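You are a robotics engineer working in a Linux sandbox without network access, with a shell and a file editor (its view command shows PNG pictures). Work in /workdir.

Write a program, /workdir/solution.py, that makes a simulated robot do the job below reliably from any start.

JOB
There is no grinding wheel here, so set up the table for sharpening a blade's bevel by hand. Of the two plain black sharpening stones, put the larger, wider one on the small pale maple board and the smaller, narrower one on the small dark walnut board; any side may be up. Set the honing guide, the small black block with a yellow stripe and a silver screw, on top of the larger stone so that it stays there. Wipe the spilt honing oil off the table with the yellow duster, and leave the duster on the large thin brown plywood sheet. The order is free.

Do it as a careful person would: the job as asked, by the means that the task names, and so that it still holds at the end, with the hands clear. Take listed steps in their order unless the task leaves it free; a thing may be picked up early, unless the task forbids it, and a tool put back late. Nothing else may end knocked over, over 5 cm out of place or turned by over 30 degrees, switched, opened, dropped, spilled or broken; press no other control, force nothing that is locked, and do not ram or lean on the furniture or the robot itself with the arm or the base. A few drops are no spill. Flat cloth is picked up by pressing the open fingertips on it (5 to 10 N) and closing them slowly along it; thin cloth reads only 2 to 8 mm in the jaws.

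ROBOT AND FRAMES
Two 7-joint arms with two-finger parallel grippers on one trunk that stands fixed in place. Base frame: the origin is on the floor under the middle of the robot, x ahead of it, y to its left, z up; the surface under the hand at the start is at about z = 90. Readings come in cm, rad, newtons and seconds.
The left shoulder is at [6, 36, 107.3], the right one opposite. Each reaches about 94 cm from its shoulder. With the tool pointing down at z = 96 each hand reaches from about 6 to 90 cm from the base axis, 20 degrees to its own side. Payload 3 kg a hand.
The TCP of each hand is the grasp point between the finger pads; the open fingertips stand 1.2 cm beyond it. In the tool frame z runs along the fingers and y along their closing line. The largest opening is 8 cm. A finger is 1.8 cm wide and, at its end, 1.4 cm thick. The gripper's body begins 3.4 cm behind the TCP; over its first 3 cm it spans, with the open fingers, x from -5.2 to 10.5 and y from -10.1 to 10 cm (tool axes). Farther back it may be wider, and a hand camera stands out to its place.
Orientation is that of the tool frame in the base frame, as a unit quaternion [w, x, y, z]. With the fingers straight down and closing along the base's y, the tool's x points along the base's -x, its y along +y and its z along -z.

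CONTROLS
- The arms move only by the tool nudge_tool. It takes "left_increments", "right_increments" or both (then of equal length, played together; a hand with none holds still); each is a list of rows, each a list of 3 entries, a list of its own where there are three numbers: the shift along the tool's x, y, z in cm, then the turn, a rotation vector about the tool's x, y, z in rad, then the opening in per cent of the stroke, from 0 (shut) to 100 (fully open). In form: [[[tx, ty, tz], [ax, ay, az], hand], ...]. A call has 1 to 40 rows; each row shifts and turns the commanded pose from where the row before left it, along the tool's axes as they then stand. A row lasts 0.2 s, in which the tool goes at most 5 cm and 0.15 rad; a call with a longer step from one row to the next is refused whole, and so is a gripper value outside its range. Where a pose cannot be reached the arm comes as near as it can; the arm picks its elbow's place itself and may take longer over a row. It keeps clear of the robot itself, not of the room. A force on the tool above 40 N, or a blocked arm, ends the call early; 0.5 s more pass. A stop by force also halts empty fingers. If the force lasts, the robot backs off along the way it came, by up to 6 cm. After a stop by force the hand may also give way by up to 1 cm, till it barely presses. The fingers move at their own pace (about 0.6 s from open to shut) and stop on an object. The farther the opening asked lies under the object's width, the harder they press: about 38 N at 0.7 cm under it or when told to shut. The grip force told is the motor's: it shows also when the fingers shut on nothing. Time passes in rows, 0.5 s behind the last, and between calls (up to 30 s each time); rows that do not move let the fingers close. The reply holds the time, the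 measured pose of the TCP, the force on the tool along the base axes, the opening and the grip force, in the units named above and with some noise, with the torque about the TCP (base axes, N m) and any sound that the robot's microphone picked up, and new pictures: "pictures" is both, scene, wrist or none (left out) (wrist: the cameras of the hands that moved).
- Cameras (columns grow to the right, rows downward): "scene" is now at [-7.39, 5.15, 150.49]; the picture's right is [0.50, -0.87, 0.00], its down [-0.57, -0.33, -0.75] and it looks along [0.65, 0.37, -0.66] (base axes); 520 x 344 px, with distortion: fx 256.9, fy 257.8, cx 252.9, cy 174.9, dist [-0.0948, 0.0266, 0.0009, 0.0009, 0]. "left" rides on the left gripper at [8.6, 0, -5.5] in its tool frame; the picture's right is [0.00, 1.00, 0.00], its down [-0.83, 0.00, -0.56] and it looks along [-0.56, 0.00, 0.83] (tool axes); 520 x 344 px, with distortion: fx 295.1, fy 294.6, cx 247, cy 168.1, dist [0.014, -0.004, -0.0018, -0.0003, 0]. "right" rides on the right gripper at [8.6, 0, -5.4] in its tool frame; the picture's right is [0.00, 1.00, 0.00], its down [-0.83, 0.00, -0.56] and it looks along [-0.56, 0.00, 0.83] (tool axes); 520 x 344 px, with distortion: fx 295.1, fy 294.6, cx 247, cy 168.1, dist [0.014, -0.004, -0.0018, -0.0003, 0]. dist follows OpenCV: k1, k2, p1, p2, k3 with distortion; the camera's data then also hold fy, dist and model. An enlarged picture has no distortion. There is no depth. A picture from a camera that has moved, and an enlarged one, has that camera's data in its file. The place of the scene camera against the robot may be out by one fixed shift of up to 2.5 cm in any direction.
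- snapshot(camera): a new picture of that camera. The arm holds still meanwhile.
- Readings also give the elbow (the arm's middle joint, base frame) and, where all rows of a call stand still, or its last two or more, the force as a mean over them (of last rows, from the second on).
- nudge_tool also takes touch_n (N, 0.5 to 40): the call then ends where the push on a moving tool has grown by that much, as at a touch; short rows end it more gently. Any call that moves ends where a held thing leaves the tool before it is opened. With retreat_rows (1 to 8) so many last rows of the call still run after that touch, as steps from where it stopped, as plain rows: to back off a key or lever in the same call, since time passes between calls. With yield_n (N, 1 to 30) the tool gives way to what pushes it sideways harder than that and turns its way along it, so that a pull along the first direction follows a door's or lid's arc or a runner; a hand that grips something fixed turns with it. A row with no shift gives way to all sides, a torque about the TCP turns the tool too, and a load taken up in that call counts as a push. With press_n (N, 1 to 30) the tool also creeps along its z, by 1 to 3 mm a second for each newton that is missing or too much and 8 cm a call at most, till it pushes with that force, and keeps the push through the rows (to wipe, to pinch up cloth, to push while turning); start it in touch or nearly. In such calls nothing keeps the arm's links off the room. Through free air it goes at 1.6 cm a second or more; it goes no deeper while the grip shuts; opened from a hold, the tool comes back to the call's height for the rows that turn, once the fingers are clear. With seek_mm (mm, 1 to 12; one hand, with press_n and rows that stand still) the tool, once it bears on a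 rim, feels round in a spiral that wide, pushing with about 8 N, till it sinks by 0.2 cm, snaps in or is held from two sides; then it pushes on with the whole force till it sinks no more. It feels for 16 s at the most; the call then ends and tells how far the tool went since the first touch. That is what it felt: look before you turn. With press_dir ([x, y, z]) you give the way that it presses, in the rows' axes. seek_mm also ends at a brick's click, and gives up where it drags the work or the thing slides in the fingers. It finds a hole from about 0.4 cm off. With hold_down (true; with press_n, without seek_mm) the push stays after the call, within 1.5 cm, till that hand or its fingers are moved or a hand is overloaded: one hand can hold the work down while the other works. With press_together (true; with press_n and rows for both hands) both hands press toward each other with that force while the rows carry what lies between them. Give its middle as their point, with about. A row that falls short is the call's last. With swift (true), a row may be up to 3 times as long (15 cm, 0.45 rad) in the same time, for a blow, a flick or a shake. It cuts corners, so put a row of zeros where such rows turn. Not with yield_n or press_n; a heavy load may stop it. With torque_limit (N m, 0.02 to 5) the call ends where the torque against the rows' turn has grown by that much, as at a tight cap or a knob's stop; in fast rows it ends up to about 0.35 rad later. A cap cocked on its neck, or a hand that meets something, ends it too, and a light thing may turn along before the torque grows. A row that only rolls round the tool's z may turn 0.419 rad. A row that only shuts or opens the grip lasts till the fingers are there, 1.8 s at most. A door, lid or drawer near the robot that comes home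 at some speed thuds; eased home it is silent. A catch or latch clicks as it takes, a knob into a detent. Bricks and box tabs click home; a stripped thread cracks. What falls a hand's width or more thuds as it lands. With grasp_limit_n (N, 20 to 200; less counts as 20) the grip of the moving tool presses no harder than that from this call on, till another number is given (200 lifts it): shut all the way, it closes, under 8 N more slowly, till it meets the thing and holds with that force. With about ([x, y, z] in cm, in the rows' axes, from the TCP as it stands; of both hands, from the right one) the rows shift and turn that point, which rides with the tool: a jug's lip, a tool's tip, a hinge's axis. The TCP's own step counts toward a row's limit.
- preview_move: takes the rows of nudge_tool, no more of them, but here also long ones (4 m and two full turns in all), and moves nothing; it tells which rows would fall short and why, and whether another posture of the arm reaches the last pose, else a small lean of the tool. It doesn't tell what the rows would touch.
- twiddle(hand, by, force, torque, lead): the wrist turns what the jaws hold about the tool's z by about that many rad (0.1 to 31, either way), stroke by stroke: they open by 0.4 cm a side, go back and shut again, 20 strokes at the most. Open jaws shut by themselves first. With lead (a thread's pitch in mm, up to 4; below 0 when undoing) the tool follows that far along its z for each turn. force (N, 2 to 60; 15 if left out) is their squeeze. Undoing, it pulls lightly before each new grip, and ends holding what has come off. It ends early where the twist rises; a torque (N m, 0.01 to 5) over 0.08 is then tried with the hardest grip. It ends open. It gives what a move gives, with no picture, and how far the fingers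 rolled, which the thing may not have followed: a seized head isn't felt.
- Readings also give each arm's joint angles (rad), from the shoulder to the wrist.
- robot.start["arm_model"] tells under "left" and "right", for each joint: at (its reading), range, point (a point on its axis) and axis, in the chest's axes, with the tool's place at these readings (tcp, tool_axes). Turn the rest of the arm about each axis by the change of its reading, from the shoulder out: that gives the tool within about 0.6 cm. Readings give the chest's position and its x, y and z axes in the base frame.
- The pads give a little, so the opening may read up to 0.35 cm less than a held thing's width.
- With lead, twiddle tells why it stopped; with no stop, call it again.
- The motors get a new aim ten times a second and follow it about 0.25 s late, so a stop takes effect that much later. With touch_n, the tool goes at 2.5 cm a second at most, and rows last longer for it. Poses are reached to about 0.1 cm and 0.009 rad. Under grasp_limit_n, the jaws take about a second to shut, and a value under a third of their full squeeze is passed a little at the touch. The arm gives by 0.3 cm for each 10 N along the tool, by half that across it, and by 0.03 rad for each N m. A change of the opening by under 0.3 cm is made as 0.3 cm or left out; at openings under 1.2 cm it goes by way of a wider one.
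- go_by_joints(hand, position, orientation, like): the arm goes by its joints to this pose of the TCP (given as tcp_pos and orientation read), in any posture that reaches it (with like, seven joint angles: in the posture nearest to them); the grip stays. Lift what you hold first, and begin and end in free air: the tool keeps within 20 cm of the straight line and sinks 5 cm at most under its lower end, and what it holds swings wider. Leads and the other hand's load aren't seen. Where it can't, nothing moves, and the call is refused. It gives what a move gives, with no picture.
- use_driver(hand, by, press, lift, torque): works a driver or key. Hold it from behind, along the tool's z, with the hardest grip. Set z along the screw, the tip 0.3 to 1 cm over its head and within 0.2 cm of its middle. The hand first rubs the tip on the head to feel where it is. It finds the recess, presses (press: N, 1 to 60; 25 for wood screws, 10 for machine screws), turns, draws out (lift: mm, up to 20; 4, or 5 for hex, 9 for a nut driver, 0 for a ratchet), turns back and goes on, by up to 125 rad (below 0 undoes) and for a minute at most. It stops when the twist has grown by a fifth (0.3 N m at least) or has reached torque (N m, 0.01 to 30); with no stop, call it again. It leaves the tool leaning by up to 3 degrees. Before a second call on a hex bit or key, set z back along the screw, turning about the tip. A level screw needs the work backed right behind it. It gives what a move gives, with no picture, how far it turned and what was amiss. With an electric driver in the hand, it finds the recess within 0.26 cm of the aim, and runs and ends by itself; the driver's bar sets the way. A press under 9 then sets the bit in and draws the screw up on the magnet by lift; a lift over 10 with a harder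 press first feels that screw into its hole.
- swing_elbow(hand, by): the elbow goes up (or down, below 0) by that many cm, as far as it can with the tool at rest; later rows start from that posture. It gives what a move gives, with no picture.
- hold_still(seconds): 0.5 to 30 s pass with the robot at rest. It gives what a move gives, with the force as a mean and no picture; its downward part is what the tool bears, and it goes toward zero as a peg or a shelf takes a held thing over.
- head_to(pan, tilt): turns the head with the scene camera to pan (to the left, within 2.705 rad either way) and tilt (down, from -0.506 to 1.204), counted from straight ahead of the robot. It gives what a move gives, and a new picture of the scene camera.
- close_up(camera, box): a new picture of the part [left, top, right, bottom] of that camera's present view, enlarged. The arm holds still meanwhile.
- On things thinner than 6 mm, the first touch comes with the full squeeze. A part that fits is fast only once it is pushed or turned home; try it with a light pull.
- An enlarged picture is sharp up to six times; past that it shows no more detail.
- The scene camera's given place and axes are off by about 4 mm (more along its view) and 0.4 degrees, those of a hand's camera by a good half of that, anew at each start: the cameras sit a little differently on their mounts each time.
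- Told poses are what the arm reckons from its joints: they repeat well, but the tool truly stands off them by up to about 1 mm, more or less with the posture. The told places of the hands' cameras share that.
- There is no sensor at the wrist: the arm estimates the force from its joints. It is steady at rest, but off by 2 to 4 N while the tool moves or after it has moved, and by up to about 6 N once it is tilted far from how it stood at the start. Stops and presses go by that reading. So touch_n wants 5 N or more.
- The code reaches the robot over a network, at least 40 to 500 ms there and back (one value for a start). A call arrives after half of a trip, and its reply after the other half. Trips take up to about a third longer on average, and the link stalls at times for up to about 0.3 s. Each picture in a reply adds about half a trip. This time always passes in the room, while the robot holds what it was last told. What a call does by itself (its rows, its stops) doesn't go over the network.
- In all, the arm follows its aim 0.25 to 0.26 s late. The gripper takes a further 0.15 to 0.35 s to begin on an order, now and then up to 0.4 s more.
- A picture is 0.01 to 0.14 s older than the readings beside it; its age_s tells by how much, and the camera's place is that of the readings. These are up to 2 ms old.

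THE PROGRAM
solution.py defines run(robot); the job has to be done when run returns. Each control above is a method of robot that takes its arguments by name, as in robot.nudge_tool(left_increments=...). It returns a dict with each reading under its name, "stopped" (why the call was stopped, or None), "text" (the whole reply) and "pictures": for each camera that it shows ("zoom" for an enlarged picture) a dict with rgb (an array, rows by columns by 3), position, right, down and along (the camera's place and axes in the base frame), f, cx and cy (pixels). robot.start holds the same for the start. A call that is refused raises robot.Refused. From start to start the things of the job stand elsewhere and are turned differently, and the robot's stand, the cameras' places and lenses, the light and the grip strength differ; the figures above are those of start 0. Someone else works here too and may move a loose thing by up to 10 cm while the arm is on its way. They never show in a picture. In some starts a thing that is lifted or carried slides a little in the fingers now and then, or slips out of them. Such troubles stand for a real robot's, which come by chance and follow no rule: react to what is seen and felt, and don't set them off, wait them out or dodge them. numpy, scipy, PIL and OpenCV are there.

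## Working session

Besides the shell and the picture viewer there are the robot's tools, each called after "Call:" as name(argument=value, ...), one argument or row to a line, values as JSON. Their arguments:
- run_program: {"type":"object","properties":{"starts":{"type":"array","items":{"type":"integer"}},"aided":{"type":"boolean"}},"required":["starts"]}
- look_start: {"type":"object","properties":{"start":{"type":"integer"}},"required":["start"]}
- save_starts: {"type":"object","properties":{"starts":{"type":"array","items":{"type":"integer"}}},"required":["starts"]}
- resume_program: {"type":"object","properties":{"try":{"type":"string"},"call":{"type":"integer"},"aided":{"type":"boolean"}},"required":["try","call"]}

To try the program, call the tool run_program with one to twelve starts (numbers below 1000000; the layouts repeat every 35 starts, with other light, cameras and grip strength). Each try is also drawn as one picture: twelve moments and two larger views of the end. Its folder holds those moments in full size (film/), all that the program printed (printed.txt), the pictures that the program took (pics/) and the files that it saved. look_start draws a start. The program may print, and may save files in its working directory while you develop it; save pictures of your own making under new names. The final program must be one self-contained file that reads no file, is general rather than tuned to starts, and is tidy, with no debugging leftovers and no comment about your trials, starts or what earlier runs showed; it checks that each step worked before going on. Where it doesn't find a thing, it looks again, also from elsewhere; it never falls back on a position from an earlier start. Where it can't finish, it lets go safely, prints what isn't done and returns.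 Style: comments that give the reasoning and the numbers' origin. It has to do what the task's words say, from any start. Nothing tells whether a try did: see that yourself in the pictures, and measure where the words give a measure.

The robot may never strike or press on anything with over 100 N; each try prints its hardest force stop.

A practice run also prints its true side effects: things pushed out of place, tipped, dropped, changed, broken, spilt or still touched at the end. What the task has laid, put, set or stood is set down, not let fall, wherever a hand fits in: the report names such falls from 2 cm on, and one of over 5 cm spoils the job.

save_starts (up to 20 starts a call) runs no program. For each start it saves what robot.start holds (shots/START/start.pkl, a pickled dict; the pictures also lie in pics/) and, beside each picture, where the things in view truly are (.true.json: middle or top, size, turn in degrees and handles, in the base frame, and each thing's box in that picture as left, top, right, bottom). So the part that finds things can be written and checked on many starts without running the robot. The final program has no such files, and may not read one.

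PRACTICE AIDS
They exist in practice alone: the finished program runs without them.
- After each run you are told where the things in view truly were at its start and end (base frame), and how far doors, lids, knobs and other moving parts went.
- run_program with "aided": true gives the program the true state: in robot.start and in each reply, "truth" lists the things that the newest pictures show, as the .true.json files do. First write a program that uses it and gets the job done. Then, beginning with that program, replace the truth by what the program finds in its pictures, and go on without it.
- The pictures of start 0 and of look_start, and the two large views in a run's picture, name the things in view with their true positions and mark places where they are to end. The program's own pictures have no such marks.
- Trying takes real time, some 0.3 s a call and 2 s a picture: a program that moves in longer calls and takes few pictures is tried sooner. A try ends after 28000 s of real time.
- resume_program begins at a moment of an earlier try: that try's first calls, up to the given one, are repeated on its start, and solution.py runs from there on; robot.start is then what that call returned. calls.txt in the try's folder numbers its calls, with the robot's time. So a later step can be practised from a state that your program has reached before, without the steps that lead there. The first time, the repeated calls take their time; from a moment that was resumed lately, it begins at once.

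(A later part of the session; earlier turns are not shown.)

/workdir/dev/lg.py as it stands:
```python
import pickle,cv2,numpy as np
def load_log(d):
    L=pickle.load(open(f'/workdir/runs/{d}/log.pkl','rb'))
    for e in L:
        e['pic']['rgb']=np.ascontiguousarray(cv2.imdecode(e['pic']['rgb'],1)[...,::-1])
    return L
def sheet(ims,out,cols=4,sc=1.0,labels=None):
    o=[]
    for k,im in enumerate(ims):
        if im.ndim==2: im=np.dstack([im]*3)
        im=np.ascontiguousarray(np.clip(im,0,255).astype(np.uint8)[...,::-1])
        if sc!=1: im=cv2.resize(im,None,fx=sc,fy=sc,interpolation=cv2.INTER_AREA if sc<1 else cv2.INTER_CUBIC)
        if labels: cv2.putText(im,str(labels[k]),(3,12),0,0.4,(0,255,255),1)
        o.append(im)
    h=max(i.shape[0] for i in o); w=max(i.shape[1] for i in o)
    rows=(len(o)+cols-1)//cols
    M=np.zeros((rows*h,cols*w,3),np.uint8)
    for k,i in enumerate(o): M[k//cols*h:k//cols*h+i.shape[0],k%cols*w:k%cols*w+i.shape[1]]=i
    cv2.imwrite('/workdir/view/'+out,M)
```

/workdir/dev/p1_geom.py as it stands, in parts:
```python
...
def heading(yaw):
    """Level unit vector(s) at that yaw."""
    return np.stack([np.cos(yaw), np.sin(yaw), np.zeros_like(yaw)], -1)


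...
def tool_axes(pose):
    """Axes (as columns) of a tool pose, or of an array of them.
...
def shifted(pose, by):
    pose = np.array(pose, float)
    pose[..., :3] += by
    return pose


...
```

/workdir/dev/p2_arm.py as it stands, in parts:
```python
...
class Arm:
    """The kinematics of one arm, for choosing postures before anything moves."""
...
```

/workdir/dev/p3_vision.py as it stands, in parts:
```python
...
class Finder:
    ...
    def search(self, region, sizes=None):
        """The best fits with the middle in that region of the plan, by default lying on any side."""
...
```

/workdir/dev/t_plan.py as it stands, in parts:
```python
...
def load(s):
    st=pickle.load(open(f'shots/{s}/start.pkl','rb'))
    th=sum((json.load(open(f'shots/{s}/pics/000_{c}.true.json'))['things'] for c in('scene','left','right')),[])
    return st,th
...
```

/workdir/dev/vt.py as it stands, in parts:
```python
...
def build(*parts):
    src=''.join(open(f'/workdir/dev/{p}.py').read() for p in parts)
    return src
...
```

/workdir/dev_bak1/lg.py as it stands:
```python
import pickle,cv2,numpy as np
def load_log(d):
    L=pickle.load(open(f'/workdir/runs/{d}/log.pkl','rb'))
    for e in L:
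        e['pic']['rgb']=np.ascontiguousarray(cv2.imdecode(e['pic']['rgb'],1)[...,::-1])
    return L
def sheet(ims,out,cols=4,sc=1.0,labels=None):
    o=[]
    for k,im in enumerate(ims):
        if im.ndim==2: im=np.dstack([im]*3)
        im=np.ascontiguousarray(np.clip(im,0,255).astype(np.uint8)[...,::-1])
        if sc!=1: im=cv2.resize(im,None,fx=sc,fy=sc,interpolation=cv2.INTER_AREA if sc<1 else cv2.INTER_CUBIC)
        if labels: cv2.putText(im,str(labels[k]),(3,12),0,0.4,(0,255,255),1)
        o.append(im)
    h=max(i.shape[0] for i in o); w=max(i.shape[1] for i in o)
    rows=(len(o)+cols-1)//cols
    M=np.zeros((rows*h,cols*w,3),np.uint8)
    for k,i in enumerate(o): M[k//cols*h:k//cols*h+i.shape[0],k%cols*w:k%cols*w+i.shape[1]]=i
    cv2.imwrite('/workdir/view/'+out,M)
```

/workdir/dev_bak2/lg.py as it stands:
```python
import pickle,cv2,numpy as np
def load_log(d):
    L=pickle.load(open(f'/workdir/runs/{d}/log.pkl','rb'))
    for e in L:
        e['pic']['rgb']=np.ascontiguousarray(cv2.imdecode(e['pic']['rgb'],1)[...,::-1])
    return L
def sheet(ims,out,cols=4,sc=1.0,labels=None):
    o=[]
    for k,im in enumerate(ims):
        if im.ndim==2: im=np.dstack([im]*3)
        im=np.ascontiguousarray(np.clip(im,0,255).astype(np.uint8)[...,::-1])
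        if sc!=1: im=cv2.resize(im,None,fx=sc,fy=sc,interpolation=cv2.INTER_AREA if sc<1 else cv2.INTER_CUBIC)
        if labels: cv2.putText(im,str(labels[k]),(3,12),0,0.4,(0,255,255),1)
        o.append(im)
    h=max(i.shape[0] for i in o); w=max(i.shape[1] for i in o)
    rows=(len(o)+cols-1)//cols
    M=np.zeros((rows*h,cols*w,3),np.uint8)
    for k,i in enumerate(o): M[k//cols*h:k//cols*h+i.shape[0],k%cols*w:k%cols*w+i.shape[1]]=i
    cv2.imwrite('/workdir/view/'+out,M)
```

```bash
cd /workdir && cat dev/p3_vision.py
```

```text
# ------------------------------------------------------------------ seeing

CELL = 0.4            # of the plan of the bench; a pixel is about 0.17 cm from the survey's height
PLAN = np.stack(np.meshgrid(np.arange(-10, 130, CELL), np.arange(-120, 120, CELL), indexing="ij"), -1)
WITHIN_REACH = np.linalg.norm(PLAN, axis=-1) < 108
EDGES = np.array([(a, a | bit) for a in range(8) for bit in (1, 2, 4) if not a & bit])
# Corners of the tip and of the link of one finger in the tool frame, y counted from its pad.
FINGER = [list(product((-1.3, 1.3), (-0.3, 2.1), (-2.0, 1.6))),
          list(product((-1.3, 1.3), (0.5, 2.5), (-1.5, -0.5))) + list(product((-1.5, 1.5), (1.5, 5.0), (-4.0, -3.0)))]


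def ramp(value, zero, one):
    return np.clip((value - zero) / (one - zero), 0, 1)


def near(value, middle, width):
    """1 within `width` of the middle, fading to 0 at twice that."""
    return ramp(np.abs(value - middle), 2 * width, width)


def morph(mask, how, radius):
    disc = cv2.getStructuringElement(cv2.MORPH_ELLIPSE, (2 * round(radius) + 1,) * 2)
    return cv2.morphologyEx(mask.astype(np.uint8), how, disc) > 0


def widened(mask, cm):
    """A mask of the plan with a border of that width added, or taken away if it is negative."""
    if cm < 0:
        return ndimage.distance_transform_edt(mask) > -cm / CELL
    return ndimage.distance_transform_edt(~mask) <= cm / CELL if mask.any() else mask


def largest_part(mask):
    labels, count = ndimage.label(mask)
    return labels == 1 + np.bincount(labels.ravel())[1:].argmax() if count else mask


def pixels(image, uv):
    """The image's values at a table of pixel positions; 0 outside the picture."""
    parts = np.array_split(uv.astype(np.float32), len(uv) // 30000 + 1)       # OpenCV's limit on rows
    return np.concatenate([cv2.remap(image, part, None, cv2.INTER_LINEAR) for part in parts])


class View:
    """A picture of a hand's camera, freed of distortion, with its colours taken relative to
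    the bench's wood so that exposure and colour cast drop out:
    light = log of brightness, red = log of R/G, yellow = log of G/B."""

    def __init__(self, picture, hand):
        self.position = np.array(picture["position"], float)
        self.axes = np.column_stack([picture[key] for key in ("right", "down", "along")])
        self.lens = np.array([[picture["f"], 0, picture["cx"]], [0, picture["fy"], picture["cy"]], [0, 0, 1]])
        rgb = cv2.GaussianBlur(picture["rgb"].astype(np.float32), (0, 0), 0.8) + 1
        layers = cv2.undistort(np.dstack([rgb, np.ones_like(rgb[..., 0])]), self.lens, np.array(picture["dist"]))
        rgb, self.valid = np.maximum(layers[..., :3], 1), layers[..., 3] > 0.99
        for part, side in product(FINGER, (-1, 1)):
            points = (np.array(part) + (0, hand.width / 2, 0)) * (1, side, 1)
            self.valid &= ~self.outline(hand.pose[:3] + points @ hand.axes.T)
        self.colour = np.log(np.dstack([rgb.mean(2), rgb[..., 0] / rgb[..., 1], rgb[..., 1] / rgb[..., 2]]))
        self.light = self.red = self.yellow = None

    def project(self, points):
        seen = (points - self.position) @ self.axes
        return seen[..., :2] / np.maximum(seen[..., 2:], 0.5) * self.lens.diagonal()[:2] + self.lens[:2, 2]

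    def outline(self, points):
        """The pixels that a convex body with these corners covers."""
        mask = np.zeros(self.valid.shape, np.uint8)
        cv2.fillConvexPoly(mask, cv2.convexHull(np.round(self.project(points)).astype(np.int32)), 1)
        return mask > 0

    def free(self, hiding):
        """The pixels that neither the fingers nor any of these convex bodies may cover."""
        return self.valid & ~np.any([self.outline(corners) for corners in hiding], axis=0)

    def free_of_duster(self):
        return ~morph(self.likeness(DUSTER) > 0.5, cv2.MORPH_DILATE, 4)

    def sample(self, image, xy, height):
        """The image's values at a table of places."""
        return pixels(image.astype(np.float32), self.project(np.dstack([xy, np.broadcast_to(height, xy.shape[:2])])))

    def balance(self, tint):
        """Takes the bench's brightness from the pixels of its tint, a (red, yellow) pair."""
        wood = self.valid & (np.abs(self.colour[..., 1:] - tint) < 0.04).all(2) & (self.colour[..., 0] > 4.2)
        light = np.percentile(self.colour[wood, 0], 60) if wood.sum() > 500 else 5.1
        self.light, self.red, self.yellow = np.moveaxis(self.colour - (light, *tint), 2, 0).astype(np.float32)
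        return self

    def likeness(self, what):
        """From 0 to 1, whether each pixel could be of that material, in light or in shadow.

        Their (light, red, yellow): bench (0, 0, 0), its reddish plank (0, .10, .04), paper
        (.4, -.17, -.17), maple (.3, -.09, -.03), walnut (-.45, .03, -.02), plywood (-.2, .15, .18),
        oil (-.3, .01, .22), duster (-.2, .03, over .8), black (under -1.2).
        """
        light, red, yellow = self.light, self.red, self.yellow
        black = ramp(light, -0.55, -0.95)
        return {
            LARGE: lambda: black,
            SMALL: lambda: black,
            # Its stripes are narrow, its screw is grey and never far from black.
            GUIDE: lambda: np.maximum(ndimage.grey_closing(black, 7),
                                      ramp(red + yellow, -0.1, -0.2) * ndimage.grey_dilation(black, 15)),
            "bench": lambda: ramp(light, -0.6, -0.4) * near(red, 0.04, 0.08) * near(yellow, 0.015, 0.05),
            "oil": lambda: ramp(light, -1.0, -0.7) * near(red, 0.01, 0.05) * near(yellow, 0.27, 0.11),
            DUSTER: lambda: ramp(light, -1.7, -1.3) * ramp(yellow, 0.4, 0.7) * ramp(red, 0.35, 0.25),
            MAPLE: lambda: ramp(red - 0.3 * light, 0.12, 0.02) * near(yellow, -0.02, 0.09),
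            WALNUT: lambda: ramp(light, -0.1, -0.25) * ramp(light, -2.2, -1.7) * near(yellow, 0.02, 0.12),
            PLYWOOD: lambda: ramp(light, -1.1, -0.8) * near(red, 0.18, 0.08) * near(yellow, 0.22, 0.09),
        }[what]()

    def relief(self, name):
        """An image that steps up by 1 or more across that thing's outline, from outside to inside."""
        if name == MAPLE:
            # No step up from black: against the floor, a corner of the bench would pass for maple.
            return (self.light - 2 * self.red + self.yellow) / 0.25 + 20 * morph(self.light < -1.1, cv2.MORPH_DILATE, 1)
        if name == PLYWOOD:
            return (self.red + self.yellow) / 0.15
        if name == GUIDE:
            return -ndimage.grey_opening(self.light, 7) / 0.5
        return -self.light / (0.27 if name == WALNUT else 0.5)


def bench_tint(views):
    """The commonest tint near that of pale wood, (.17, .14) give or take .06 of colour cast."""
    colours = np.vstack([view.colour[view.valid & (view.colour[..., 0] > 4.5), 1:] for view in views])
    counts, *ticks = np.histogram2d(*colours.T, bins=80, range=[(0, 0.4)] * 2)
    tints = np.stack(np.meshgrid(*(t[:-1] + 0.0025 for t in ticks), indexing="ij"), -1)
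    weight = ndimage.gaussian_filter(counts, 2.5) * np.exp(-((tints - (0.17, 0.14)) ** 2).sum(-1) / (2 * 0.06 ** 2))
    return tints.reshape(-1, 2)[weight.argmax()]


def plan_of(views, what, height=TABLE, hiding=(), places=PLAN):
    """For each place, the mean likeness to that material in the views that show it, or NaN."""
    sums = np.zeros(places.shape[:2] + (2,))
    for view in views:
        shown = view.free(hiding) & (view.light > -1.3)
        if what != DUSTER:
            shown &= view.free_of_duster()
        sums += view.sample(np.dstack([view.likeness(what) * shown, shown]), places, height)
    return np.where(sums[..., 1] > 0.9, sums[..., 0] / np.maximum(sums[..., 1], 0.9), np.nan)


@dataclass(frozen=True)
class Fit:
    """How the pictures bear a box out, in cm of its outline: edge found, wrong colour, in view."""
    box: Box
    found: float
    wrong: float
    seen: float

    @property
    def merit(self):
        """Near 1 if all is right; a few cm of outline alone count for little."""
        return (self.found - self.wrong) / (self.seen + 6.0)

    @property
    def rank(self):
        """The merit with more weight on how much was seen, for choosing between rival places."""
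        return (self.found - self.wrong) / (self.seen + 18.0)

    def sure(self, lenient):
        """A good match, and more outline than one view of a block shows (up to 20 cm)."""
        if lenient:
            return self.merit > 0.35 and self.found > 12
        return self.merit > (0.45 if self.box.name == GUIDE else 0.55) and self.found > 24


class Finder:
    """Finds one block or board by matching its outline, known from its size, with the edges
    in some pictures. Edges, unlike colours, hold up in the shadow of the hand."""

    def __init__(self, views, name, others, hiding=()):
        self.views, self.name, self.layers = views, name, []
        self.supports = [box for box in others if name in BLOCK_SIZE and (box.name in BOARD_SIZE or name == GUIDE)]
        hiding = [*hiding, *(box.grown(0.25).corners() for box in others if box.name in BLOCK_SIZE)]
        for view in views:
            shown = view.free(hiding) & (name in BLOCK_SIZE or view.free_of_duster())
            self.layers.append(np.dstack([view.relief(name), view.likeness(name), shown]).astype(np.float32))

    def weigh(self, k, size, centres, axes, reach):
        """Rows of (found, wrong, seen) in view k for boxes of one size, comparing the pixels
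        `reach` cm to either side of the outline."""
        view, layers, size = self.views[k], self.layers[k], np.array(size)
        if self.name in BLOCK_SIZE:                   # rounded edges make them look a little smaller
            size = size - 0.15
        elif self.name != WALNUT:                     # the sides are shaded: only the top shows its colour
            centres, size = centres + size[2] / 2 * UP, size * (1, 1, 0)
        # An edge is on the outline if just one of its two faces is turned to the camera.
        eye = (view.position - centres)[:, None] @ axes
        box, edge = np.nonzero((eye * CORNERS[EDGES].sum(1) > size / 2).sum(2) == 1)
        ends = (centres[:, None] + (CORNERS * size) @ axes.transpose(0, 2, 1))[box[:, None], EDGES[edge]]
        scale = view.lens[0, 0] / np.maximum((ends.mean(1) - view.position) @ view.axes[:, 2], 3.0)
        uv = view.project(ends)
        run = uv[:, 1] - uv[:, 0]
        length = np.linalg.norm(run, axis=1) + 1e-6
        out = run[:, ::-1] * (1, -1) / length[:, None]
        out *= (np.sign((out * (uv[:, 0] - view.project(centres)[box])).sum(1)) * np.maximum(2.0, reach * scale))[:, None]
        points = uv[:, :1] + np.linspace(0.1, 0.9, 9)[:, None] * run[:, None]
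        inside, outside = pixels(layers, points - out[:, None]), pixels(layers, points + out[:, None])
        step = ramp(inside[..., 0] - outside[..., 0], 0.3, 1.0)
        shown = (inside[..., 2] > 0.99) & (outside[..., 2] > 0.99)
        wrong = 1 - inside[..., 1]
        if self.name in BLOCK_SIZE:                   # black that goes on outside is the floor, not a block
            wrong += 0.6 * inside[..., 1] * outside[..., 1] * (1 - step)
        return np.column_stack([np.bincount(box, (value * shown).mean(1) * length / scale, len(centres))
                                for value in (step * inside[..., 1], wrong, 1)])

    def weigh_all(self, size, centres, axes, reach, play=0.0):
        """The same over all views, each of which may be off sideways by `play` cm."""
        total, count = 0, len(centres)
        shifts = play * np.array(list(product((0, -1, 1, -0.5, 0.5), repeat=2)) if play else [(0, 0)])
        for k, view in enumerate(self.views):
            moved = (centres[:, None] + shifts @ view.axes[:, :2].T).reshape(-1, 3)
            weights = self.weigh(k, size, moved, np.repeat(axes, len(shifts), 0), reach).reshape(count, -1, 3)
            total = total + weights[np.arange(count), (weights[..., 0] - weights[..., 1]).argmax(1)]
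        return total

    def climb(self, size, place, guesses, reaches, lever):
        """Improves each guess, a few numbers that `place` turns into centre and axes, from coarse
        to fine; the last is an angle with that lever. Gives the guesses and their weights."""
        count, length = guesses.shape
        moves = np.array(list(product((0.0, -1.0, 1.0), repeat=length)))
        moves[:, -1] /= lever
        for reach, stride in product(reaches, (0.8, 0.5, 0.3)):
            tries = (guesses[:, None] + moves * stride * reach).reshape(-1, length)
            weights = sum(self.weigh_all(size, *place(tries), share * reach) for share in (1.0, 0.5))
            best = (weights[:, 0] - weights[:, 1]).reshape(count, -1).argmax(1)
            guesses = tries.reshape(count, -1, length)[np.arange(count), best]
        # The cameras' told places are off by about 0.3 cm, so several views disagree by as much.
        play = 0.4 if len(self.views) > 1 else 0.0
        return guesses, self.weigh_all(size, *place(guesses), 0.5 if self.name in BOARD_SIZE else 0.3, play)

    def resting(self, size):
        """How (x, y, yaw) place a box of that size on whatever is under its middle."""
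        return lambda rows: (np.column_stack([rows[:, :2], support_height(rows[:, :2], self.supports) + size[2] / 2]),
                             turned(rows[:, 2]))

    def settle(self, size, guesses):
        place, coarse = self.resting(size), 1.3 if self.name in BOARD_SIZE else 0.7
        rows, weights = self.climb(size, place, guesses, coarse * np.array([1, 0.6, 0.35]), np.hypot(*size[:2]) / 2)
        feet = place(rows)[0][:, 2] - size[2] / 2
        return [Fit(Box(self.name, size, row[:2], row[2], foot), *weight) for row, foot, weight in zip(rows, feet, weights)]

    def refit(self, box):
        return self.settle(box.size, np.array([[*box.xy, box.yaw]]))[0]

    def search(self, region, sizes=None):
        """The best fits with the middle in that region of the plan, by default lying on any side."""
        board = self.name in BOARD_SIZE
        stride = 4 if board else 2
        places = PLAN[::stride, ::stride][(region & WITHIN_REACH)[::stride, ::stride]]
        a, b, c = (BOARD_SIZE if board else BLOCK_SIZE)[self.name]
        fits = []
        for size in sizes or ([(a, b, c)] if board else [(a, b, c), (c, a, b), (b, c, a)]):
            place = self.resting(size)
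            # Only places at which the box's middle could be of the right material are tried.
            height = place(np.column_stack([places, np.zeros(len(places))]))[0][:, 2:]
            votes = np.zeros((len(places), 2))
            for view, layers in zip(self.views, self.layers):
                shown = view.valid if board else layers[..., 2]
                could = np.where(layers[..., 2], layers[..., 1], 0.8) * shown       # a board may be covered
                blurred = cv2.blur(np.dstack([could, shown]).astype(np.float32), (41, 41) if board else (9, 9))
                votes += view.sample(blurred, places[:, None], height)[:, 0]
            share = votes[:, 0] / (votes[:, 1] + 0.1)
            seeds = places[np.argsort(-share)[:min(1500 if board else 500, np.sum(share > 0.45))]]
            if not len(seeds):
                continue
            lever = np.hypot(*size[:2]) / 2
            yaws = np.arange(0, np.pi, np.pi / np.clip(round(2.2 * lever), 8, 24))
            rows = np.column_stack([np.repeat(seeds, len(yaws), 0), np.tile(yaws, len(seeds))])
            found, wrong, seen = self.weigh_all(size, *place(rows), 1.3 if board else 0.7).T
            rows, starts = rows[np.argsort(-(found - wrong) / (seen + 12))], []
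            while len(rows) and len(starts) < 10:
                starts.append(rows[0])
                apart = np.hypot(np.linalg.norm(rows[:, :2] - rows[0, :2], axis=1),
                                 lever * wrap(rows[:, 2] - rows[0, 2], np.pi))
                rows = rows[apart > 0.8 * stride]
            fits += self.settle(size, np.array(starts))
        return sorted(fits, key=lambda fit: -fit.rank)


class Scene:
    """Where everything is, as far as the pictures have shown it."""

    def __init__(self):
        self.things = {}              # blocks and boards by name
        self.cloth = Patch([], CELL)
        self.oil = Patch([], CELL)    # what is left of the oil
        self.spill = None             # the oil as first seen
        self.zone = None              # mask of the plan: the bench top, up to the drawing

    def others(self, name):
        return [box for box in self.things.values() if box.name != name]

    def hiding(self):
        return [box.grown(0.4).corners() for box in self.things.values() if box.name in BLOCK_SIZE]

    def read(self, views, before, lenient=False):
        """Finds everything afresh. Returns what is not sure yet, with the place of a hint or None."""
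        cloth = largest_part(morph(plan_of(views, DUSTER, TABLE + 1) > 0.5, cv2.MORPH_OPEN, 2))
        self.cloth = Patch(PLAN[cloth], CELL)
        solid = morph((plan_of(views, "bench") > 0.5) | widened(cloth, 1.5), cv2.MORPH_OPEN, 2)
        self.things, fits = {}, {}

        def odds(fit):
            """Things are likelier to be where they were last seen."""
            last = before.get(fit.box.name)
            return fit.rank + 0.12 * (last is not None and np.linalg.norm(fit.box.centre - last.centre) < 2.0)

        def take(name, found):
            if found:
                fits[name] = max(found, key=odds)
                self.things[name] = fits[name].box

        around = widened(largest_part(solid), 10)
        for name in BOARD_SIZE:
            take(name, Finder(views, name, []).search(around))
        for board in self.things.values():
            solid |= board.inset(PLAN) > -0.5
        # Closing fills the notch that a block near the edge leaves, yet takes in little of the dark floor.
        self.zone = ndimage.binary_fill_holes(widened(widened(largest_part(solid), 7), -7))
        # The smaller outline also fits fairly well into the larger stone, so they are chosen as a pair.
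        stones = [Finder(views, name, self.others(name)).search(self.zone) for name in (LARGE, SMALL)]
        pairs = sorted(((odds(large) + odds(small), large, small) for large, small in product(*stones)
                        if np.linalg.norm(large.box.xy - small.box.xy) > 2.4), key=lambda pair: -pair[0])
        for fit in pairs[0][1:] if pairs else ():
            take(fit.box.name, [fit])
        # Seen from their narrow sides the two look alike.
        alike = any(score > pairs[0][0] - 0.12 and np.linalg.norm(large.box.xy - self.things[SMALL].xy) < 2.4
                    for score, large, _ in pairs)
        take(GUIDE, Finder(views, GUIDE, self.others(GUIDE)).search(self.zone))
        for name, box in list(self.things.items()):
            take(name, [Finder(views, name, self.others(name)).refit(box)])
        self.read_oil(views)

        unsure = {name: fits[name].box.xy if name in fits else None for name in (*BOARD_SIZE, *BLOCK_SIZE)
                  if name not in fits or not fits[name].sure(lenient) or name in (LARGE, SMALL) and alike and not lenient}
        if self.cloth.area < 40:
            unsure[DUSTER] = self.cloth.xy
        return unsure

    def read_oil(self, views):
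        """Finds the puddle or, once that is known, what is left of it, if the pictures show that."""
        if self.spill is None:
            olive = (plan_of(views, "oil", hiding=self.hiding()) > 0.5) & widened(self.zone, -1.5)
            olive &= support_height(PLAN, [box.grown(0.5) for box in self.things.values()]) == TABLE
            # Glare leaves white streaks in the puddle.
            puddle = largest_part(morph(morph(olive, cv2.MORPH_CLOSE, 2), cv2.MORPH_OPEN, 2))
            if puddle.sum() * CELL ** 2 > 6:
                self.spill = self.oil = Patch(PLAN[ndimage.binary_fill_holes(puddle)], CELL)
            return
        fine = 0.1
        places = self.spill.xy + np.stack(np.meshgrid(*[np.arange(-6, 6, fine)] * 2, indexing="ij"), -1)
        olive = plan_of(views, "oil", hiding=self.hiding(), places=places)
        hidden = np.isnan(olive) | (support_height(places, [box.grown(0.3) for box in self.things.values()]) > TABLE)
        # Specks under 3 mm across are the wood's grain or the camera's.
        left = morph((olive > 0.4) & ~hidden, cv2.MORPH_OPEN, 1)
        if left.sum() * fine ** 2 > 0.25:
            self.oil = Patch(places[left], fine)
        elif np.mean(hidden[self.spill.covers(places)]) < 0.2:
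            self.oil = Patch([], fine)

    def finder(self, view, name, held):
        """A finder for one near picture, some of which may be hidden by a block in the fingers."""
        if held is None:
            return Finder([view], name, self.others(name))
        others = [box for box in self.others(name) if box.name != held.name]
        return Finder([view], name, others, [held.grown(0.3).corners()])

    def follow(self, view, name, held):
        """Finds that thing again in one picture, as far as 12 cm from where it was."""
        box = self.things[name]
        finder = self.finder(view, name, held)
        stay = finder.refit(box)
        found = finder.search((np.linalg.norm(PLAN - box.xy, axis=-1) < 12) & widened(self.zone, 1), [box.size])
        fit = found[0] if found and found[0].merit > max(0.45, stay.merit + 0.15) else stay
        if fit.merit < 0.25 or fit.wrong > 0.3 * fit.seen:
            raise Trouble(f"the {name} is not where it was")
        self.things[name] = fit.box

    def gone(self, view, name, held):
        """Does the picture clearly show that the thing is no longer in its place?"""
        fit = self.finder(view, name, held).refit(self.things[name])
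        if name in BOARD_SIZE:
            return fit.seen > 20 and fit.found < 0.35 * fit.seen
        return fit.seen > 10 and fit.wrong > 0.45 * fit.seen

    def duster_stayed(self, view):
        """Is there cloth where it should be, and no more than a fringe of it elsewhere?"""
        yellow, should = plan_of([view], DUSTER, TABLE + 1, self.hiding()), self.cloth.covers(PLAN)
        return (np.sum((yellow < 0.5) & widened(should, -1.5)) + np.sum((yellow > 0.5) & ~widened(should, 2.0))
                < 0.04 * should.sum())
```

```bash
cd /workdir && ls dev runs | head -120; ls runs/009*; head -c 1200 runs/009*/printed.txt | head -30; cp -r dev dev_bak2
```

```text
dev:
b_data.sh
b_dev.sh
b_final.sh
b_truth.sh
base.py
e1.py
e2.py
fake.py
fake2.py
fk.sh
hook_data.py
hook_log.py
hook_probe.py
hook_truth.py
lg.py
mont.py
p1_geom.py
p2_arm.py
p3_stub.py
p3_vision.py
p4_plan.py
p5_motion.py
p6_job.py
par.sh
summ.py
t_c0.py
t_c1.py
t_c2.py
t_c3.py
t_c4.py
t_c5.py
t_col.py
t_cover.py
t_cover2.py
t_cover3.py
t_d1.py
t_d2.py
t_d3.py
t_d4.py
t_d5.py
t_e1.py
t_e2.py
t_g2.py
t_guide.py
t_lay.py
t_plan.py
t_s.py
t_v1.py
t_v2.py
t_v3.py
t_v4.py
t_v5.py
t_v6.py
t_v7.py
vt.py

runs:
002_start7
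003_start0
003_start1
003_start12
003_start13
004_start0
004_start1
004_start13
004_start18
005_start10
005_start11
005_start14
005_start15
005_start2
005_start3
005_start4
005_start5
005_start6
005_start7
005_start8
005_start9
006_start35
006_start36
006_start39
006_start42
006_start44
006_start45
006_start47
006_start48
006_start51
006_start52
006_start53
006_start54
007_start11
007_start12
007_start16
007_start17
007_start19
007_start2
007_start3
007_start4
007_start5
007_start54
007_start7
007_start8
008_start4
009_start4
010_start1
010_start10
010_start11
010_start12
010_start13
010_start14
010_start15
010_start16
010_start19
010_start4
010_start6
010_start9
calls.txt
film
film.png
pics
printed.txt
probe.pkl
solution.py
156
```

```bash
cd /workdir && cat dev/fake2.py; cat dev/par.sh; cat dev/t_d4.py
```

```text
"""Kinematic stand-in with random layouts; vision replaced by truth + noise."""
import sys,json,pickle,copy,os,time,io,contextlib,types,traceback
import numpy as np
from scipy.spatial.transform import Rotation as Rot
S=types.ModuleType('S'); sys.modules['S']=S
exec(compile(''.join(open(f'/workdir/dev/{p}.py').read() for p in 'p1_geom p2_arm p3_vision p4_plan p5_motion p6_job'.split()),'sol','exec'),S.__dict__)
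from S import *
NM={'honing guide':GUIDE,'figured maple sample':MAPLE,'walnut cover plate':WALNUT,'thin plywood offcut':PLYWOOD}
STANDS=[(0,(57.2,70),0),(0,(52.2,70),8),(0,(47.2,75.2),18),(0,(42.2,80),12),(0,(42.2,80),4),(0,(57.2,80),7)]+[(-45,(93.5,26.7),k) for k in(1,3,9,11,14)]+[(-45,(93.5,5.5),k) for k in(13,16,19)]+[(-45,(93.5,16),2)]
def square(c,yaw,h=10.8):
    g=np.array(list(product(np.arange(-h,h,.4),repeat=2))); return Patch(c+g@turned(yaw)[:2,:2].T,.4)
def disc(c,r):
    g=np.array(list(product(np.arange(-r,r,.4),repeat=2))); return Patch(c+g[np.hypot(*g.T)<r],.4)
def apart(a,b,gap):
    return max(a.inset(b.surface(.7)).max(),b.inset(a.surface(.7)).max())<-gap
class Fake:
    class Refused(Exception): pass
    def __init__(s,n):
        s.rng=r=np.random.default_rng(n); s.notes=[]; s.B={}
        if n<20:
            k=n; th=sum((json.load(open(f'/workdir/shots/{n}/pics/000_{c}.true.json'))['things'] for c in('scene','left','right')),[])
            for t in th:
                name=NM.get(t['name']) or (t['name']=='sharpening stone' and (LARGE if max(t['size'])>10.65 else SMALL))
                if name: s.B[name]=Box(name,{**BOARD_SIZE,**BLOCK_SIZE}[name],np.array(t['centre'][:2]),np.radians(t['yaw']+90*(name in BOARD_SIZE)),90.)
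                if 'duster' in t['name']: c=np.array(t['centre'][:2]); a=0 if c[1]>50 else -45
        else: a,c,k=STANDS[r.integers(len(STANDS))]
        s.a=a=np.radians(a); s.c=c=np.array(c); s.R0=R=turned(a)[:2,:2]; s.cloth=square(c,a+.15); s.oil=disc(c+R@(-15.4,-18.5)+R@(-1,1),3.1)
        while n>=20 and len(s.B)<6:
            s.B={}
            for name,lo,hi in ((PLYWOOD,(-1,-67),(6,-59)),(MAPLE,(-7,-43),(12,-29)),(WALNUT,(0,-28),(12,-14)),(LARGE,(-21,-68),(4,-9)),(SMALL,(-21,-68),(2,-9)),(GUIDE,(-21,-68),(-4,-35))):
                for _ in range(50):
                    yaw=r.uniform(0,np.pi) if name!=PLYWOOD else r.choice([0,np.pi/2,np.pi/2])+r.normal(0,.05)
                    b=Box(name,{**BOARD_SIZE,**BLOCK_SIZE}[name],c+R@r.uniform(lo,hi),a+yaw,90.)
                    if all(apart(b,o,1.5) for o in s.B.values()) and s.oil.distance(b)>1 and (name in BOARD_SIZE or s.cloth.distance(b)>1): s.B[name]=b; break
        s.start=pickle.load(open(f'/workdir/shots/{k}/start.pkl','rb')); s.arms={h:Arm(s.start,h) for h in HANDS}
        s.p={h:np.array(s.start[h+'_tcp_pos']) for h in HANDS}; s.R={h:np.diag([-1.,1,-1]) for h in HANDS}; s.w={h:8. for h in HANDS}; s.held={h:None for h in HANDS}; s.t=0
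        s.slip=r.uniform(5,200) if n>=1000 and r.random()<.6 else 1e9; s.mover=r.integers(1,12) if n>=1000 and r.random()<.6 else -1; s.down=None
    def note(s,t):
        if t not in s.notes: s.notes.append(t); print('!',t)
    def on_table(s,xy):
        x,y=(xy-s.c)@s.R0; return -22<x<16 and -69<y<15
    def rd(s,stopped=None):
        r={'t':s.t,'stopped':stopped,'text':''}
        for h in HANDS:
            q=Rot.from_matrix(s.R[h]).as_quat()
            r.update({h+'_tcp_pos':s.p[h].round(2).tolist(),h+'_orientation':[q[3],*q[:3]],h+'_gripper_width':round(s.w[h],2)})
        return r
    def hold_still(s,seconds): return s.rd()
    def pose(s,h):
        A=s.R[h]; yaw=np.arctan2(-A[0,1],A[1,1]); return s.arms[h].wound([*s.p[h],yaw,np.arctan2(A[:,2]@heading(yaw),-A[2,2])])
    def go_by_joints(s,hand,position,orientation,like):
        s.p[hand]=np.array(position); s.R[hand]=Rot.from_quat([*orientation[1:],orientation[0]]).as_matrix(); s.t+=3
        s.check(hand,[s.pose(hand)])
        if position[2]<125:
            s.mover-=1
            if s.mover==0: s.move_thing()
        return s.rd()
    def move_thing(s):
        name=s.rng.choice(list(s.B)); b=s.B[name]
        if b.foot>90 or any(o.foot>90 and b.inset(o.xy)>0 for o in s.B.values()) or s.cloth.distance(b)<0: return
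        for _ in range(30):
            m=replace(b,xy=b.xy+s.rng.uniform(4,10)*heading(s.rng.uniform(0,7))[:2])
            if s.on_table(m.xy) and all(apart(m,o,1.) for o in s.B.values() if o is not b) and s.cloth.distance(m)>1 and (not s.oil.area or s.oil.distance(m)>1):
                s.B[name]=m; print('# moved',name[:2]); return
    def check(s,h,poses):
        arm=s.arms[h]; poses=np.array(poses); J,c=arm.solve(poses); tcp=arm.forward(J)[0]
        if np.isinf(c).any():
            import inspect
            i=np.linalg.norm(tcp-poses[:,:3],axis=1).argmax(); e=np.linalg.norm(tcp[i]-poses[i,:3]); i=i if e>.2 else np.argmax(np.isinf(c))
            st=[fr.function for fr in inspect.stack()[1:12] if fr.function not in('call','nudge','move','play','nudge_tool','go_by_joints','check')][:2]
            el=arm.forward(J)[2][i,3]-arm.shoulder
            s.note(f"{'REACH' if e>1.5 else 'limit'} {'<'.join(st)} e{e:.1f} {poses[i].round(1).tolist()} q{J[i].round(1).tolist()} out{arm.side*el[1]:.0f}".replace(', ',','))
        o=s.arms['left' if h=='right' else 'right']
        if Obstacles([]).clearance(arm,poses,s.w[h]).min()<-.5: s.note('SHOULDER')
        if np.linalg.norm(poses[:,:2]-s.p[o.hand][:2],axis=1).min()<27: s.note('HANDS')
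        hn=s.held[h] and s.held[h][0]
        bl=[b for b in s.B.values() if b.name!=hn and b.name in BLOCK_SIZE and b.name!=s.near(h)]
        if bl and Obstacles(bl).clearance(arm,poses,s.w[h]).min()<-.1: s.note('HIT')
    def near(s,h):
        return min(BLOCK_SIZE,key=lambda n:np.linalg.norm(s.B[n].centre+[0,0,s.B[n].size[2]/2]-s.p[h]))
    def drop(s,h,slip):
        name=s.held[h][0]; s.held[h]=None; r=s.rng
        if name==DUSTER:
            xy=s.p[h][:2] if s.down is None or slip else .45*s.p[h][:2]+.55*s.down
            s.cloth=disc(xy+r.normal(0,1.3,2),r.uniform(6,7.7)); return
        b=s.B[name]; others=[o for o in s.B.values() if o.name!=name]
        if slip:
            x,y,z=BLOCK_SIZE[name]
            for k in range(200):
                size=[(x,y,z),(z,x,y),(y,z,x)][r.integers(3) if name==GUIDE or r.random()<.5 else 0]
                m=replace(b,size=size,xy=b.xy+r.normal(0,2+k*.05,2),yaw=r.uniform(0,3.2),foot=90.)
                on=[o for o in others if not apart(m,o,0.1)]
                if s.on_table(m.xy) and (not on or len(on)==1 and on[0].name in BOARD_SIZE and on[0].inset(m.xy)>1.5): break
            b=m; others=[o for o in others if o.name in BOARD_SIZE]
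        s.B[name]=replace(b,foot=float(support_height(b.xy,[o for o in others if o.top<b.foot+3])))
    def nudge_tool(s,**k):
        h='left' if 'left_increments' in k else 'right'; rows=k[h+'_increments']; assert 0<len(rows)<=40; s.t+=.7; poses=[]; why=None
        for d,a,g in rows:
            assert np.linalg.norm(d)<=5 and np.linalg.norm(a)<=.15
            s.t+=.2; s.p[h]=s.p[h]+s.R[h]@d; s.R[h]=s.R[h]@Rot.from_rotvec(a).as_matrix(); w=g/12.5; poses.append(s.pose(h))
            if s.held[h] is None and w<s.w[h]:
                for n in BLOCK_SIZE:
                    b=s.B[n]
                    if np.linalg.norm(s.p[h][:2]-b.xy)<1.9 and b.foot<s.p[h][2]<b.top:
                        al=s.R[h][:,1]@b.axes; wd=b.size[np.abs(al).argmax()]
                        if w<wd:
                            b=replace(b,yaw=b.yaw+wrap(poses[-1][3]-b.yaw,np.pi/2)); s.held[h]=(n,((b.centre-s.p[h])@s.R[h])*(1,0,1),s.R[h].T@b.axes,wd)
                if 'press_n' in k and w<.8 and s.cloth.covers(s.p[h]):
                    s.held[h]=(DUSTER,None,None,.8); s.hang=np.linalg.norm(s.cloth.points-s.p[h][:2],axis=1).max() if s.cloth.area>300 else 17
            if s.held[h] and w>s.held[h][3]: s.drop(h,False)
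            s.w[h]=s.held[h][3] if s.held[h] else w
            if s.held[h]:
                if 'press_n' not in k and 'touch_n' not in k: s.slip-=np.linalg.norm(d)*(.3 if s.held[h][0]==DUSTER else 1)
                if s.held[h][0]==DUSTER:
                    if s.p[h][2]-s.hang>90: s.down=s.p[h][:2].copy()
                    if 'press_n' in k and s.oil.area and np.linalg.norm(s.oil.xy-s.p[h][:2])<2: s.oil=Patch([],.1)
                else:
                    n,c,A,_=s.held[h]; c=s.p[h]+s.R[h]@c; A=s.R[h]@A; b=s.B[n]; b=s.B[n]=replace(b,xy=c[:2],yaw=np.arctan2(A[1,0],A[0,0]),foot=c[2]-b.size[2]/2)
                    others=[o for o in s.B.values() if o.name!=n]; sup=support_height(b.surface(.7)[:,:2],others).max()
                    if b.foot<sup-.02 and 'touch_n' in k: why='as was asked'; break
                    if b.foot<sup-.35: s.note('LOADHIT')
                if s.slip<0:
                    s.slip=1e9; print('# slip',s.held[h][0][:2]); s.drop(h,True); s.w[h]=0.; why='the held thing left the tool'; break
        s.check(h,poses[::2]+poses[-1:]); return s.rd(why)
    def seen(s,name,sd=.22):
        b=s.B[name]; return replace(b,xy=b.xy+s.rng.normal(0,sd,2),yaw=b.yaw+s.rng.normal(0,.04 if name in BLOCK_SIZE else .01))
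    def verdict(s):
        B=s.B; out=[n[:2] for n in BLOCK_SIZE if abs(B[n].foot-B[BELONGS_ON[n]].top)>.1 or B[BELONGS_ON[n]].inset(B[n].xy)<.3]
        return out+['oil']*bool(s.oil.area)+['du']*bool(B[PLYWOOD].inset(s.cloth.xy)<4)
class NoView:
    def __init__(s,*a): pass
    def balance(s,t): return s
S.View=NoView; S.bench_tint=lambda v:0; Hand.look=lambda h:NoView()
def read(j,views,before,lenient=False):
    f=j.robot; j.things={n:f.seen(n) for n in f.B}; j.cloth=f.cloth; j.oil=f.oil; j.spill=j.spill or f.oil
    j.zone=np.zeros(PLAN.shape[:2],bool); x,y=np.moveaxis((PLAN-f.c)@f.R0,2,0); j.zone=(x>-25)&(x<17)&(y>-72)&(y<25)|(f.B[PLYWOOD].inset(PLAN)>0); return {}
def follow(j,view,name,held):
    if j.robot.B[name].size!=j.things[name].size: raise Trouble('not there')
    j.things[name]=j.robot.seen(name,.18)
Job.read=read; Job.follow=follow; Job.duster_stayed=lambda j,v:True
Job.gone=lambda j,v,n,h:np.linalg.norm(j.robot.B[n].xy-j.things[n].xy)>2.5 and min(np.linalg.norm(j.things[n].xy-p[:2]) for p in j.robot.p.values() if p[2]<125 or 1)<20
_sd=Job.set_down
def sd(j,hand,*a):
    placing=[x for x in a if isinstance(x,np.ndarray)][0]
    print('#',hand.name[0],hand.load.block.name[:2],'park' if hand.load.seen_at(placing).foot<90.4 else 'home','t%.0f'%np.degrees(placing[4]),placing[:2].round(0)); _sd(j,hand,*a)
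Job.set_down=sd; _ud=Job.use_duster
def ud(j,plan):
    arm,p,w,l=plan.arm,plan.pinch,plan.wipe,plan.lay
    print('# du',arm.hand[0],'off %.1f'%np.linalg.norm(p[:2]-j.cloth.xy),'wipe' if w is not None else '','lay%.0f t%.0f'%(np.linalg.norm(l[:2]-j.things[PLYWOOD].xy),np.degrees(l[4]))); _ud(j,plan)
Job.use_duster=ud
def one(n):
    f=Fake(n); t0=time.time(); o=io.StringIO()
    with contextlib.redirect_stdout(o):
        try: S.run(f)
        except Exception: print('CRASH',traceback.format_exc()[-700:])
    v=f.verdict(); return f"{n} {'FAIL%s'%v if v else 'ok'} t={f.t:.0f} cpu={time.time()-t0:.0f} "+' | '.join(l.replace('# ','') for l in o.getvalue().split('\n') if l)
if __name__=='__main__':
    for n in list(eval(sys.argv[1]))[int(sys.argv[-2])::int(sys.argv[-1])]: print(one(n),flush=True)
cd /workdir/dev; export OMP_NUM_THREADS=1 OPENBLAS_NUM_THREADS=1; python3 "$@" 0 2 > /tmp/a.txt 2>&1 & cd /workdir/dev; python3 "$@" 1 2 > /tmp/b.txt 2>&1; wait; cat /tmp/a.txt /tmp/b.txt
from vt import *
exec(build('p1_geom','p2_arm','p3_vision','p4_plan','p5_motion','p6_job'))
import types
def job_at(d,k):
    L=load_log(d); V,T=balanced(L[1:9],globals())
    R=types.SimpleNamespace(start=pickle.load(open(f'/workdir/shots/{k}/start.pkl','rb')))
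    j=Job(R); print(j.read(V,{}))
    j.bench=cv2.convexHull(np.array([t.xy for t in(*j.things.values(),j.cloth,j.oil)],np.float32)); return j
if __name__=='__main__':
    j=job_at('010_start16',16); pickle.dump((j.things,j.cloth.points,j.oil.points),open('/tmp/j16.pkl','wb'))
    print([n for n in BLOCK_SIZE if j.hinders_duster(j.things[n])], j.oil.xy, j.cloth.xy)
    with j.supposing(*(j.things[n].banished() for n in BLOCK_SIZE)):
        for a in j.arms:
            p=j.plan_pinch(a); print(a.hand,'pinch',p)
            print(' wipe',best_cloth_pose(a,[(*j.oil.xy,TABLE+.8,0)],Obstacles(j.things.values()),1.,0,5.5*heading(np.arange(8)*np.pi/4)))
            print(' lay',j.plan_laying(a,0))
    print({n:round(j.oil.distance(j.things[n]),1) for n in j.things},round(j.cloth.distance(j.things[WALNUT]),1))
```

```bash
cd /workdir && cat dev/hook_probe.py; python3 -c "
import pickle
P=pickle.load(open('runs/009_start4/probe.pkl','rb')); print(type(P),len(P)); print(P[:3] if isinstance(P,list) else list(P.items())[:3])"
```

```text
import re,pickle
def run(robot):
    job=Job(robot); L,R=job.hands['left'],job.hands['right']; out=[]
    for tag,lb,dist in (('a',0.3,50),('b',1.0,66)):
        L.travel(L.perch(lb,dist,131 if dist<60 else 122)); R.travel(R.arm.wound([42,5,119,0.8,0]))
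        for ang in (-0.85,-0.3) if tag=='a' else (-0.85,):
            u=heading(ang)
            for z in (92,105,119):
                for tilt in (0,-0.38,0.38):
                    for yaw in np.arange(-4,4)*np.pi/6*1.2+0.9:
                        a=np.array([*(L.arm.shoulder+40*u)[:2],z,yaw,tilt]); b=shifted(a,-28*u)
                        a0=a.copy(); a0[2]=119
                        if not np.isfinite(R.arm.solve(np.array([a,shifted(a,-14*u)]))[1]).all(): continue
                        rows=[]; place,axes=R.pose[:3],R.axes
                        for p in (a,b):
                            A=tool_axes(p); rows.append([((p[:3]-place)@axes).tolist(),Rotation.from_matrix(axes.T@A).as_rotvec().tolist(),100]); place,axes=p[:3],A
                        t=robot.preview_move(right_increments=rows)['text']
                        out.append((tag,ang,z,tilt,yaw,a,t))
    pickle.dump((out,L.reading),open('probe.pkl','wb')); print(len(out))
<class 'tuple'> 2
Traceback (most recent call last):
  File "<string>", line 3, in <module>
    P=pickle.load(open('runs/009_start4/probe.pkl','rb')); print(type(P),len(P)); print(P[:3] if isinstance(P,list) else list(P.items())[:3])
                                                                                                                              ^^^^^^^
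AttributeError: 'tuple' object has no attribute 'items'
```

```bash
cd /workdir && cat dev/t_d5.py | head -40; python3 -c "
import pickle
P,rd=pickle.load(open('runs/009_start4/probe.pkl','rb'))
for p in P[:2]: print(p[:5],p[6][:400])"
```

```text
import sys; A=sys.argv[1:]; sys.argv=['x']
from fake2 import *
for n in map(int,A):
    f=Fake(n); print(n,'c',f.c,{k[:2]:(b.xy.round().astype(int).tolist(),int(np.degrees(wrap(b.yaw,np.pi)))) for k,b in f.B.items()})
    boxes=[b for b in f.B.values() if b.name in BOARD_SIZE]
    for a in f.arms.values():
        print('  ',a.hand,'d%.0f'%a.distance(f.B[GUIDE].xy),[(round(c,1),int(np.degrees(p[3])),int(np.degrees(p[4]))) for c,p,g in grasps(a,f.B[GUIDE],Obstacles(boxes))])
('a', -0.85, 92, 0, np.float64(-0.356637061435917)) right hand would fall short: row 2 (row 2: the arm would meet the other arm; short by 6.4 cm and 0.0 rad; no clear posture reaches the last pose from here)
('a', -0.85, 92, 0, np.float64(0.2716814692820415)) right hand would fall short: row 2 (row 2: the arm would meet the other arm; short by 6.4 cm and 0.0 rad; no clear posture reaches the last pose from here; it does with the tool turned by [0.262, 0.454, 0.0] rad about the base axes)
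```

```bash
cd /workdir/dev && cat > t_d6.py <<'EOF'
from vt import *
exec(build('p1_geom','p2_arm'))
import re
P,rd=pickle.load(open('/workdir/runs/009_start4/probe.pkl','rb'))
st=pickle.load(open('/workdir/shots/4/start.pkl','rb')); L=Arm(st,'left')
rows=[]
for tag,ang,z,tilt,yaw,a,t in P:
    m=re.search(r'row 2: the arm would meet the other arm; short by ([\d.]+)',t)
    if not m or 'row 1' in t: continue
    p=shifted(a,-(28-float(m.group(1)))*heading(ang))
    A=tool_axes(p); rel=p[:3]-L.shoulder
    ball=np.linalg.norm(rel-4.5*A[:,2]); col=min(np.linalg.norm((rel-d*A[:,2])[:2]) for d in(10,20))
    pts=np.array([(6,0,-4.5),(0,7,-4.5),(0,-7,-4.5)])@A.T+rel
    ball2=np.linalg.norm(pts,axis=1).min()
    rows.append((tag,ang,z,tilt,round(yaw,1),np.hypot(*rel[:2]),min(ball-25,col-21),min(ball2-18.5,col-20.5)))
import collections
G=collections.defaultdict(list)
for r in rows: G[r[:4]].append(r[5:])
for k,v in G.items():
    v=np.array(v); print(k,'d',v[:,0].min().round(1),v[:,0].max().round(1),'simple',v[:,1].min().round(1),v[:,1].max().round(1),'yawaware',v[:,2].min().round(1),v[:,2].max().round(1))
EOF
python3 t_d6.py
```

```text
('a', -0.85, 92, 0) d 18.4 21.5 simple -3.7 -0.9 yawaware -2.1 -0.3
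('a', -0.85, 92, -0.38) d 14.3 25.7 simple -6.3 -1.5 yawaware -4.2 -1.0
('a', -0.85, 92, 0.38) d 14.3 21.5 simple -5.7 -1.5 yawaware -3.1 -1.0
('a', -0.85, 105, 0) d 19.6 24.2 simple -5.3 -0.7 yawaware -3.4 0.8
('a', -0.85, 105, -0.38) d 17.8 24.2 simple -6.4 -1.0 yawaware -5.9 -1.0
('a', -0.85, 105, 0.38) d 17.1 25.9 simple -6.3 -0.4 yawaware -1.6 0.6
('a', -0.85, 119, 0) d 17.4 17.4 simple -3.6 -3.6 yawaware -3.1 -3.1
('a', -0.85, 119, -0.38) d 13.2 25.7 simple -5.8 -2.0 yawaware -5.3 -1.5
('a', -0.85, 119, 0.38) d 12.4 24.0 simple -5.7 -3.2 yawaware -5.2 -2.7
('a', -0.3, 92, 0) d 17.8 20.2 simple -4.2 -2.1 yawaware -2.7 -0.3
('a', -0.3, 92, -0.38) d 14.3 27.2 simple -5.7 1.0 yawaware -4.8 1.5
('a', -0.3, 92, 0.38) d 16.7 27.2 simple -4.5 -1.2 yawaware -3.8 -0.7
('a', -0.3, 105, 0) d 15.1 20.9 simple -9.7 -4.0 yawaware -7.4 -2.2
('a', -0.3, 105, -0.38) d 14.9 22.5 simple -10.6 -3.7 yawaware -10.1 -3.0
('a', -0.3, 105, 0.38) d 12.7 22.8 simple -10.5 -3.6 yawaware -6.1 -2.4
('a', -0.3, 119, 0) d 19.0 21.3 simple -2.0 0.3 yawaware -1.5 0.8
('a', -0.3, 119, -0.38) d 28.3 28.3 simple -0.1 -0.1 yawaware 0.4 0.4
('a', -0.3, 119, 0.38) d 14.6 28.3 simple -5.0 -0.1 yawaware -4.5 0.4
('b', -0.85, 92, 0) d 19.0 21.3 simple -3.1 -1.1 yawaware -1.5 0.2
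('b', -0.85, 92, -0.38) d 14.2 26.9 simple -5.8 -0.4 yawaware -4.4 0.2
('b', -0.85, 92, 0.38) d 12.9 21.6 simple -7.0 -1.4 yawaware -4.7 -0.9
('b', -0.85, 105, 0) d 19.6 24.5 simple -5.3 -0.4 yawaware -2.8 0.1
('b', -0.85, 105, -0.38) d 18.3 25.3 simple -5.8 0.1 yawaware -5.3 0.1
('b', -0.85, 105, 0.38) d 17.5 25.3 simple -5.8 -0.3 yawaware -4.4 0.7
('b', -0.85, 119, 0) d 13.0 15.2 simple -8.0 -5.8 yawaware -7.5 -5.3
('b', -0.85, 119, -0.38) d 12.7 15.5 simple -15.4 -4.5 yawaware -14.9 -4.0
('b', -0.85, 119, 0.38) d 13.3 15.8 simple -13.4 -6.8 yawaware -12.9 -6.3
```

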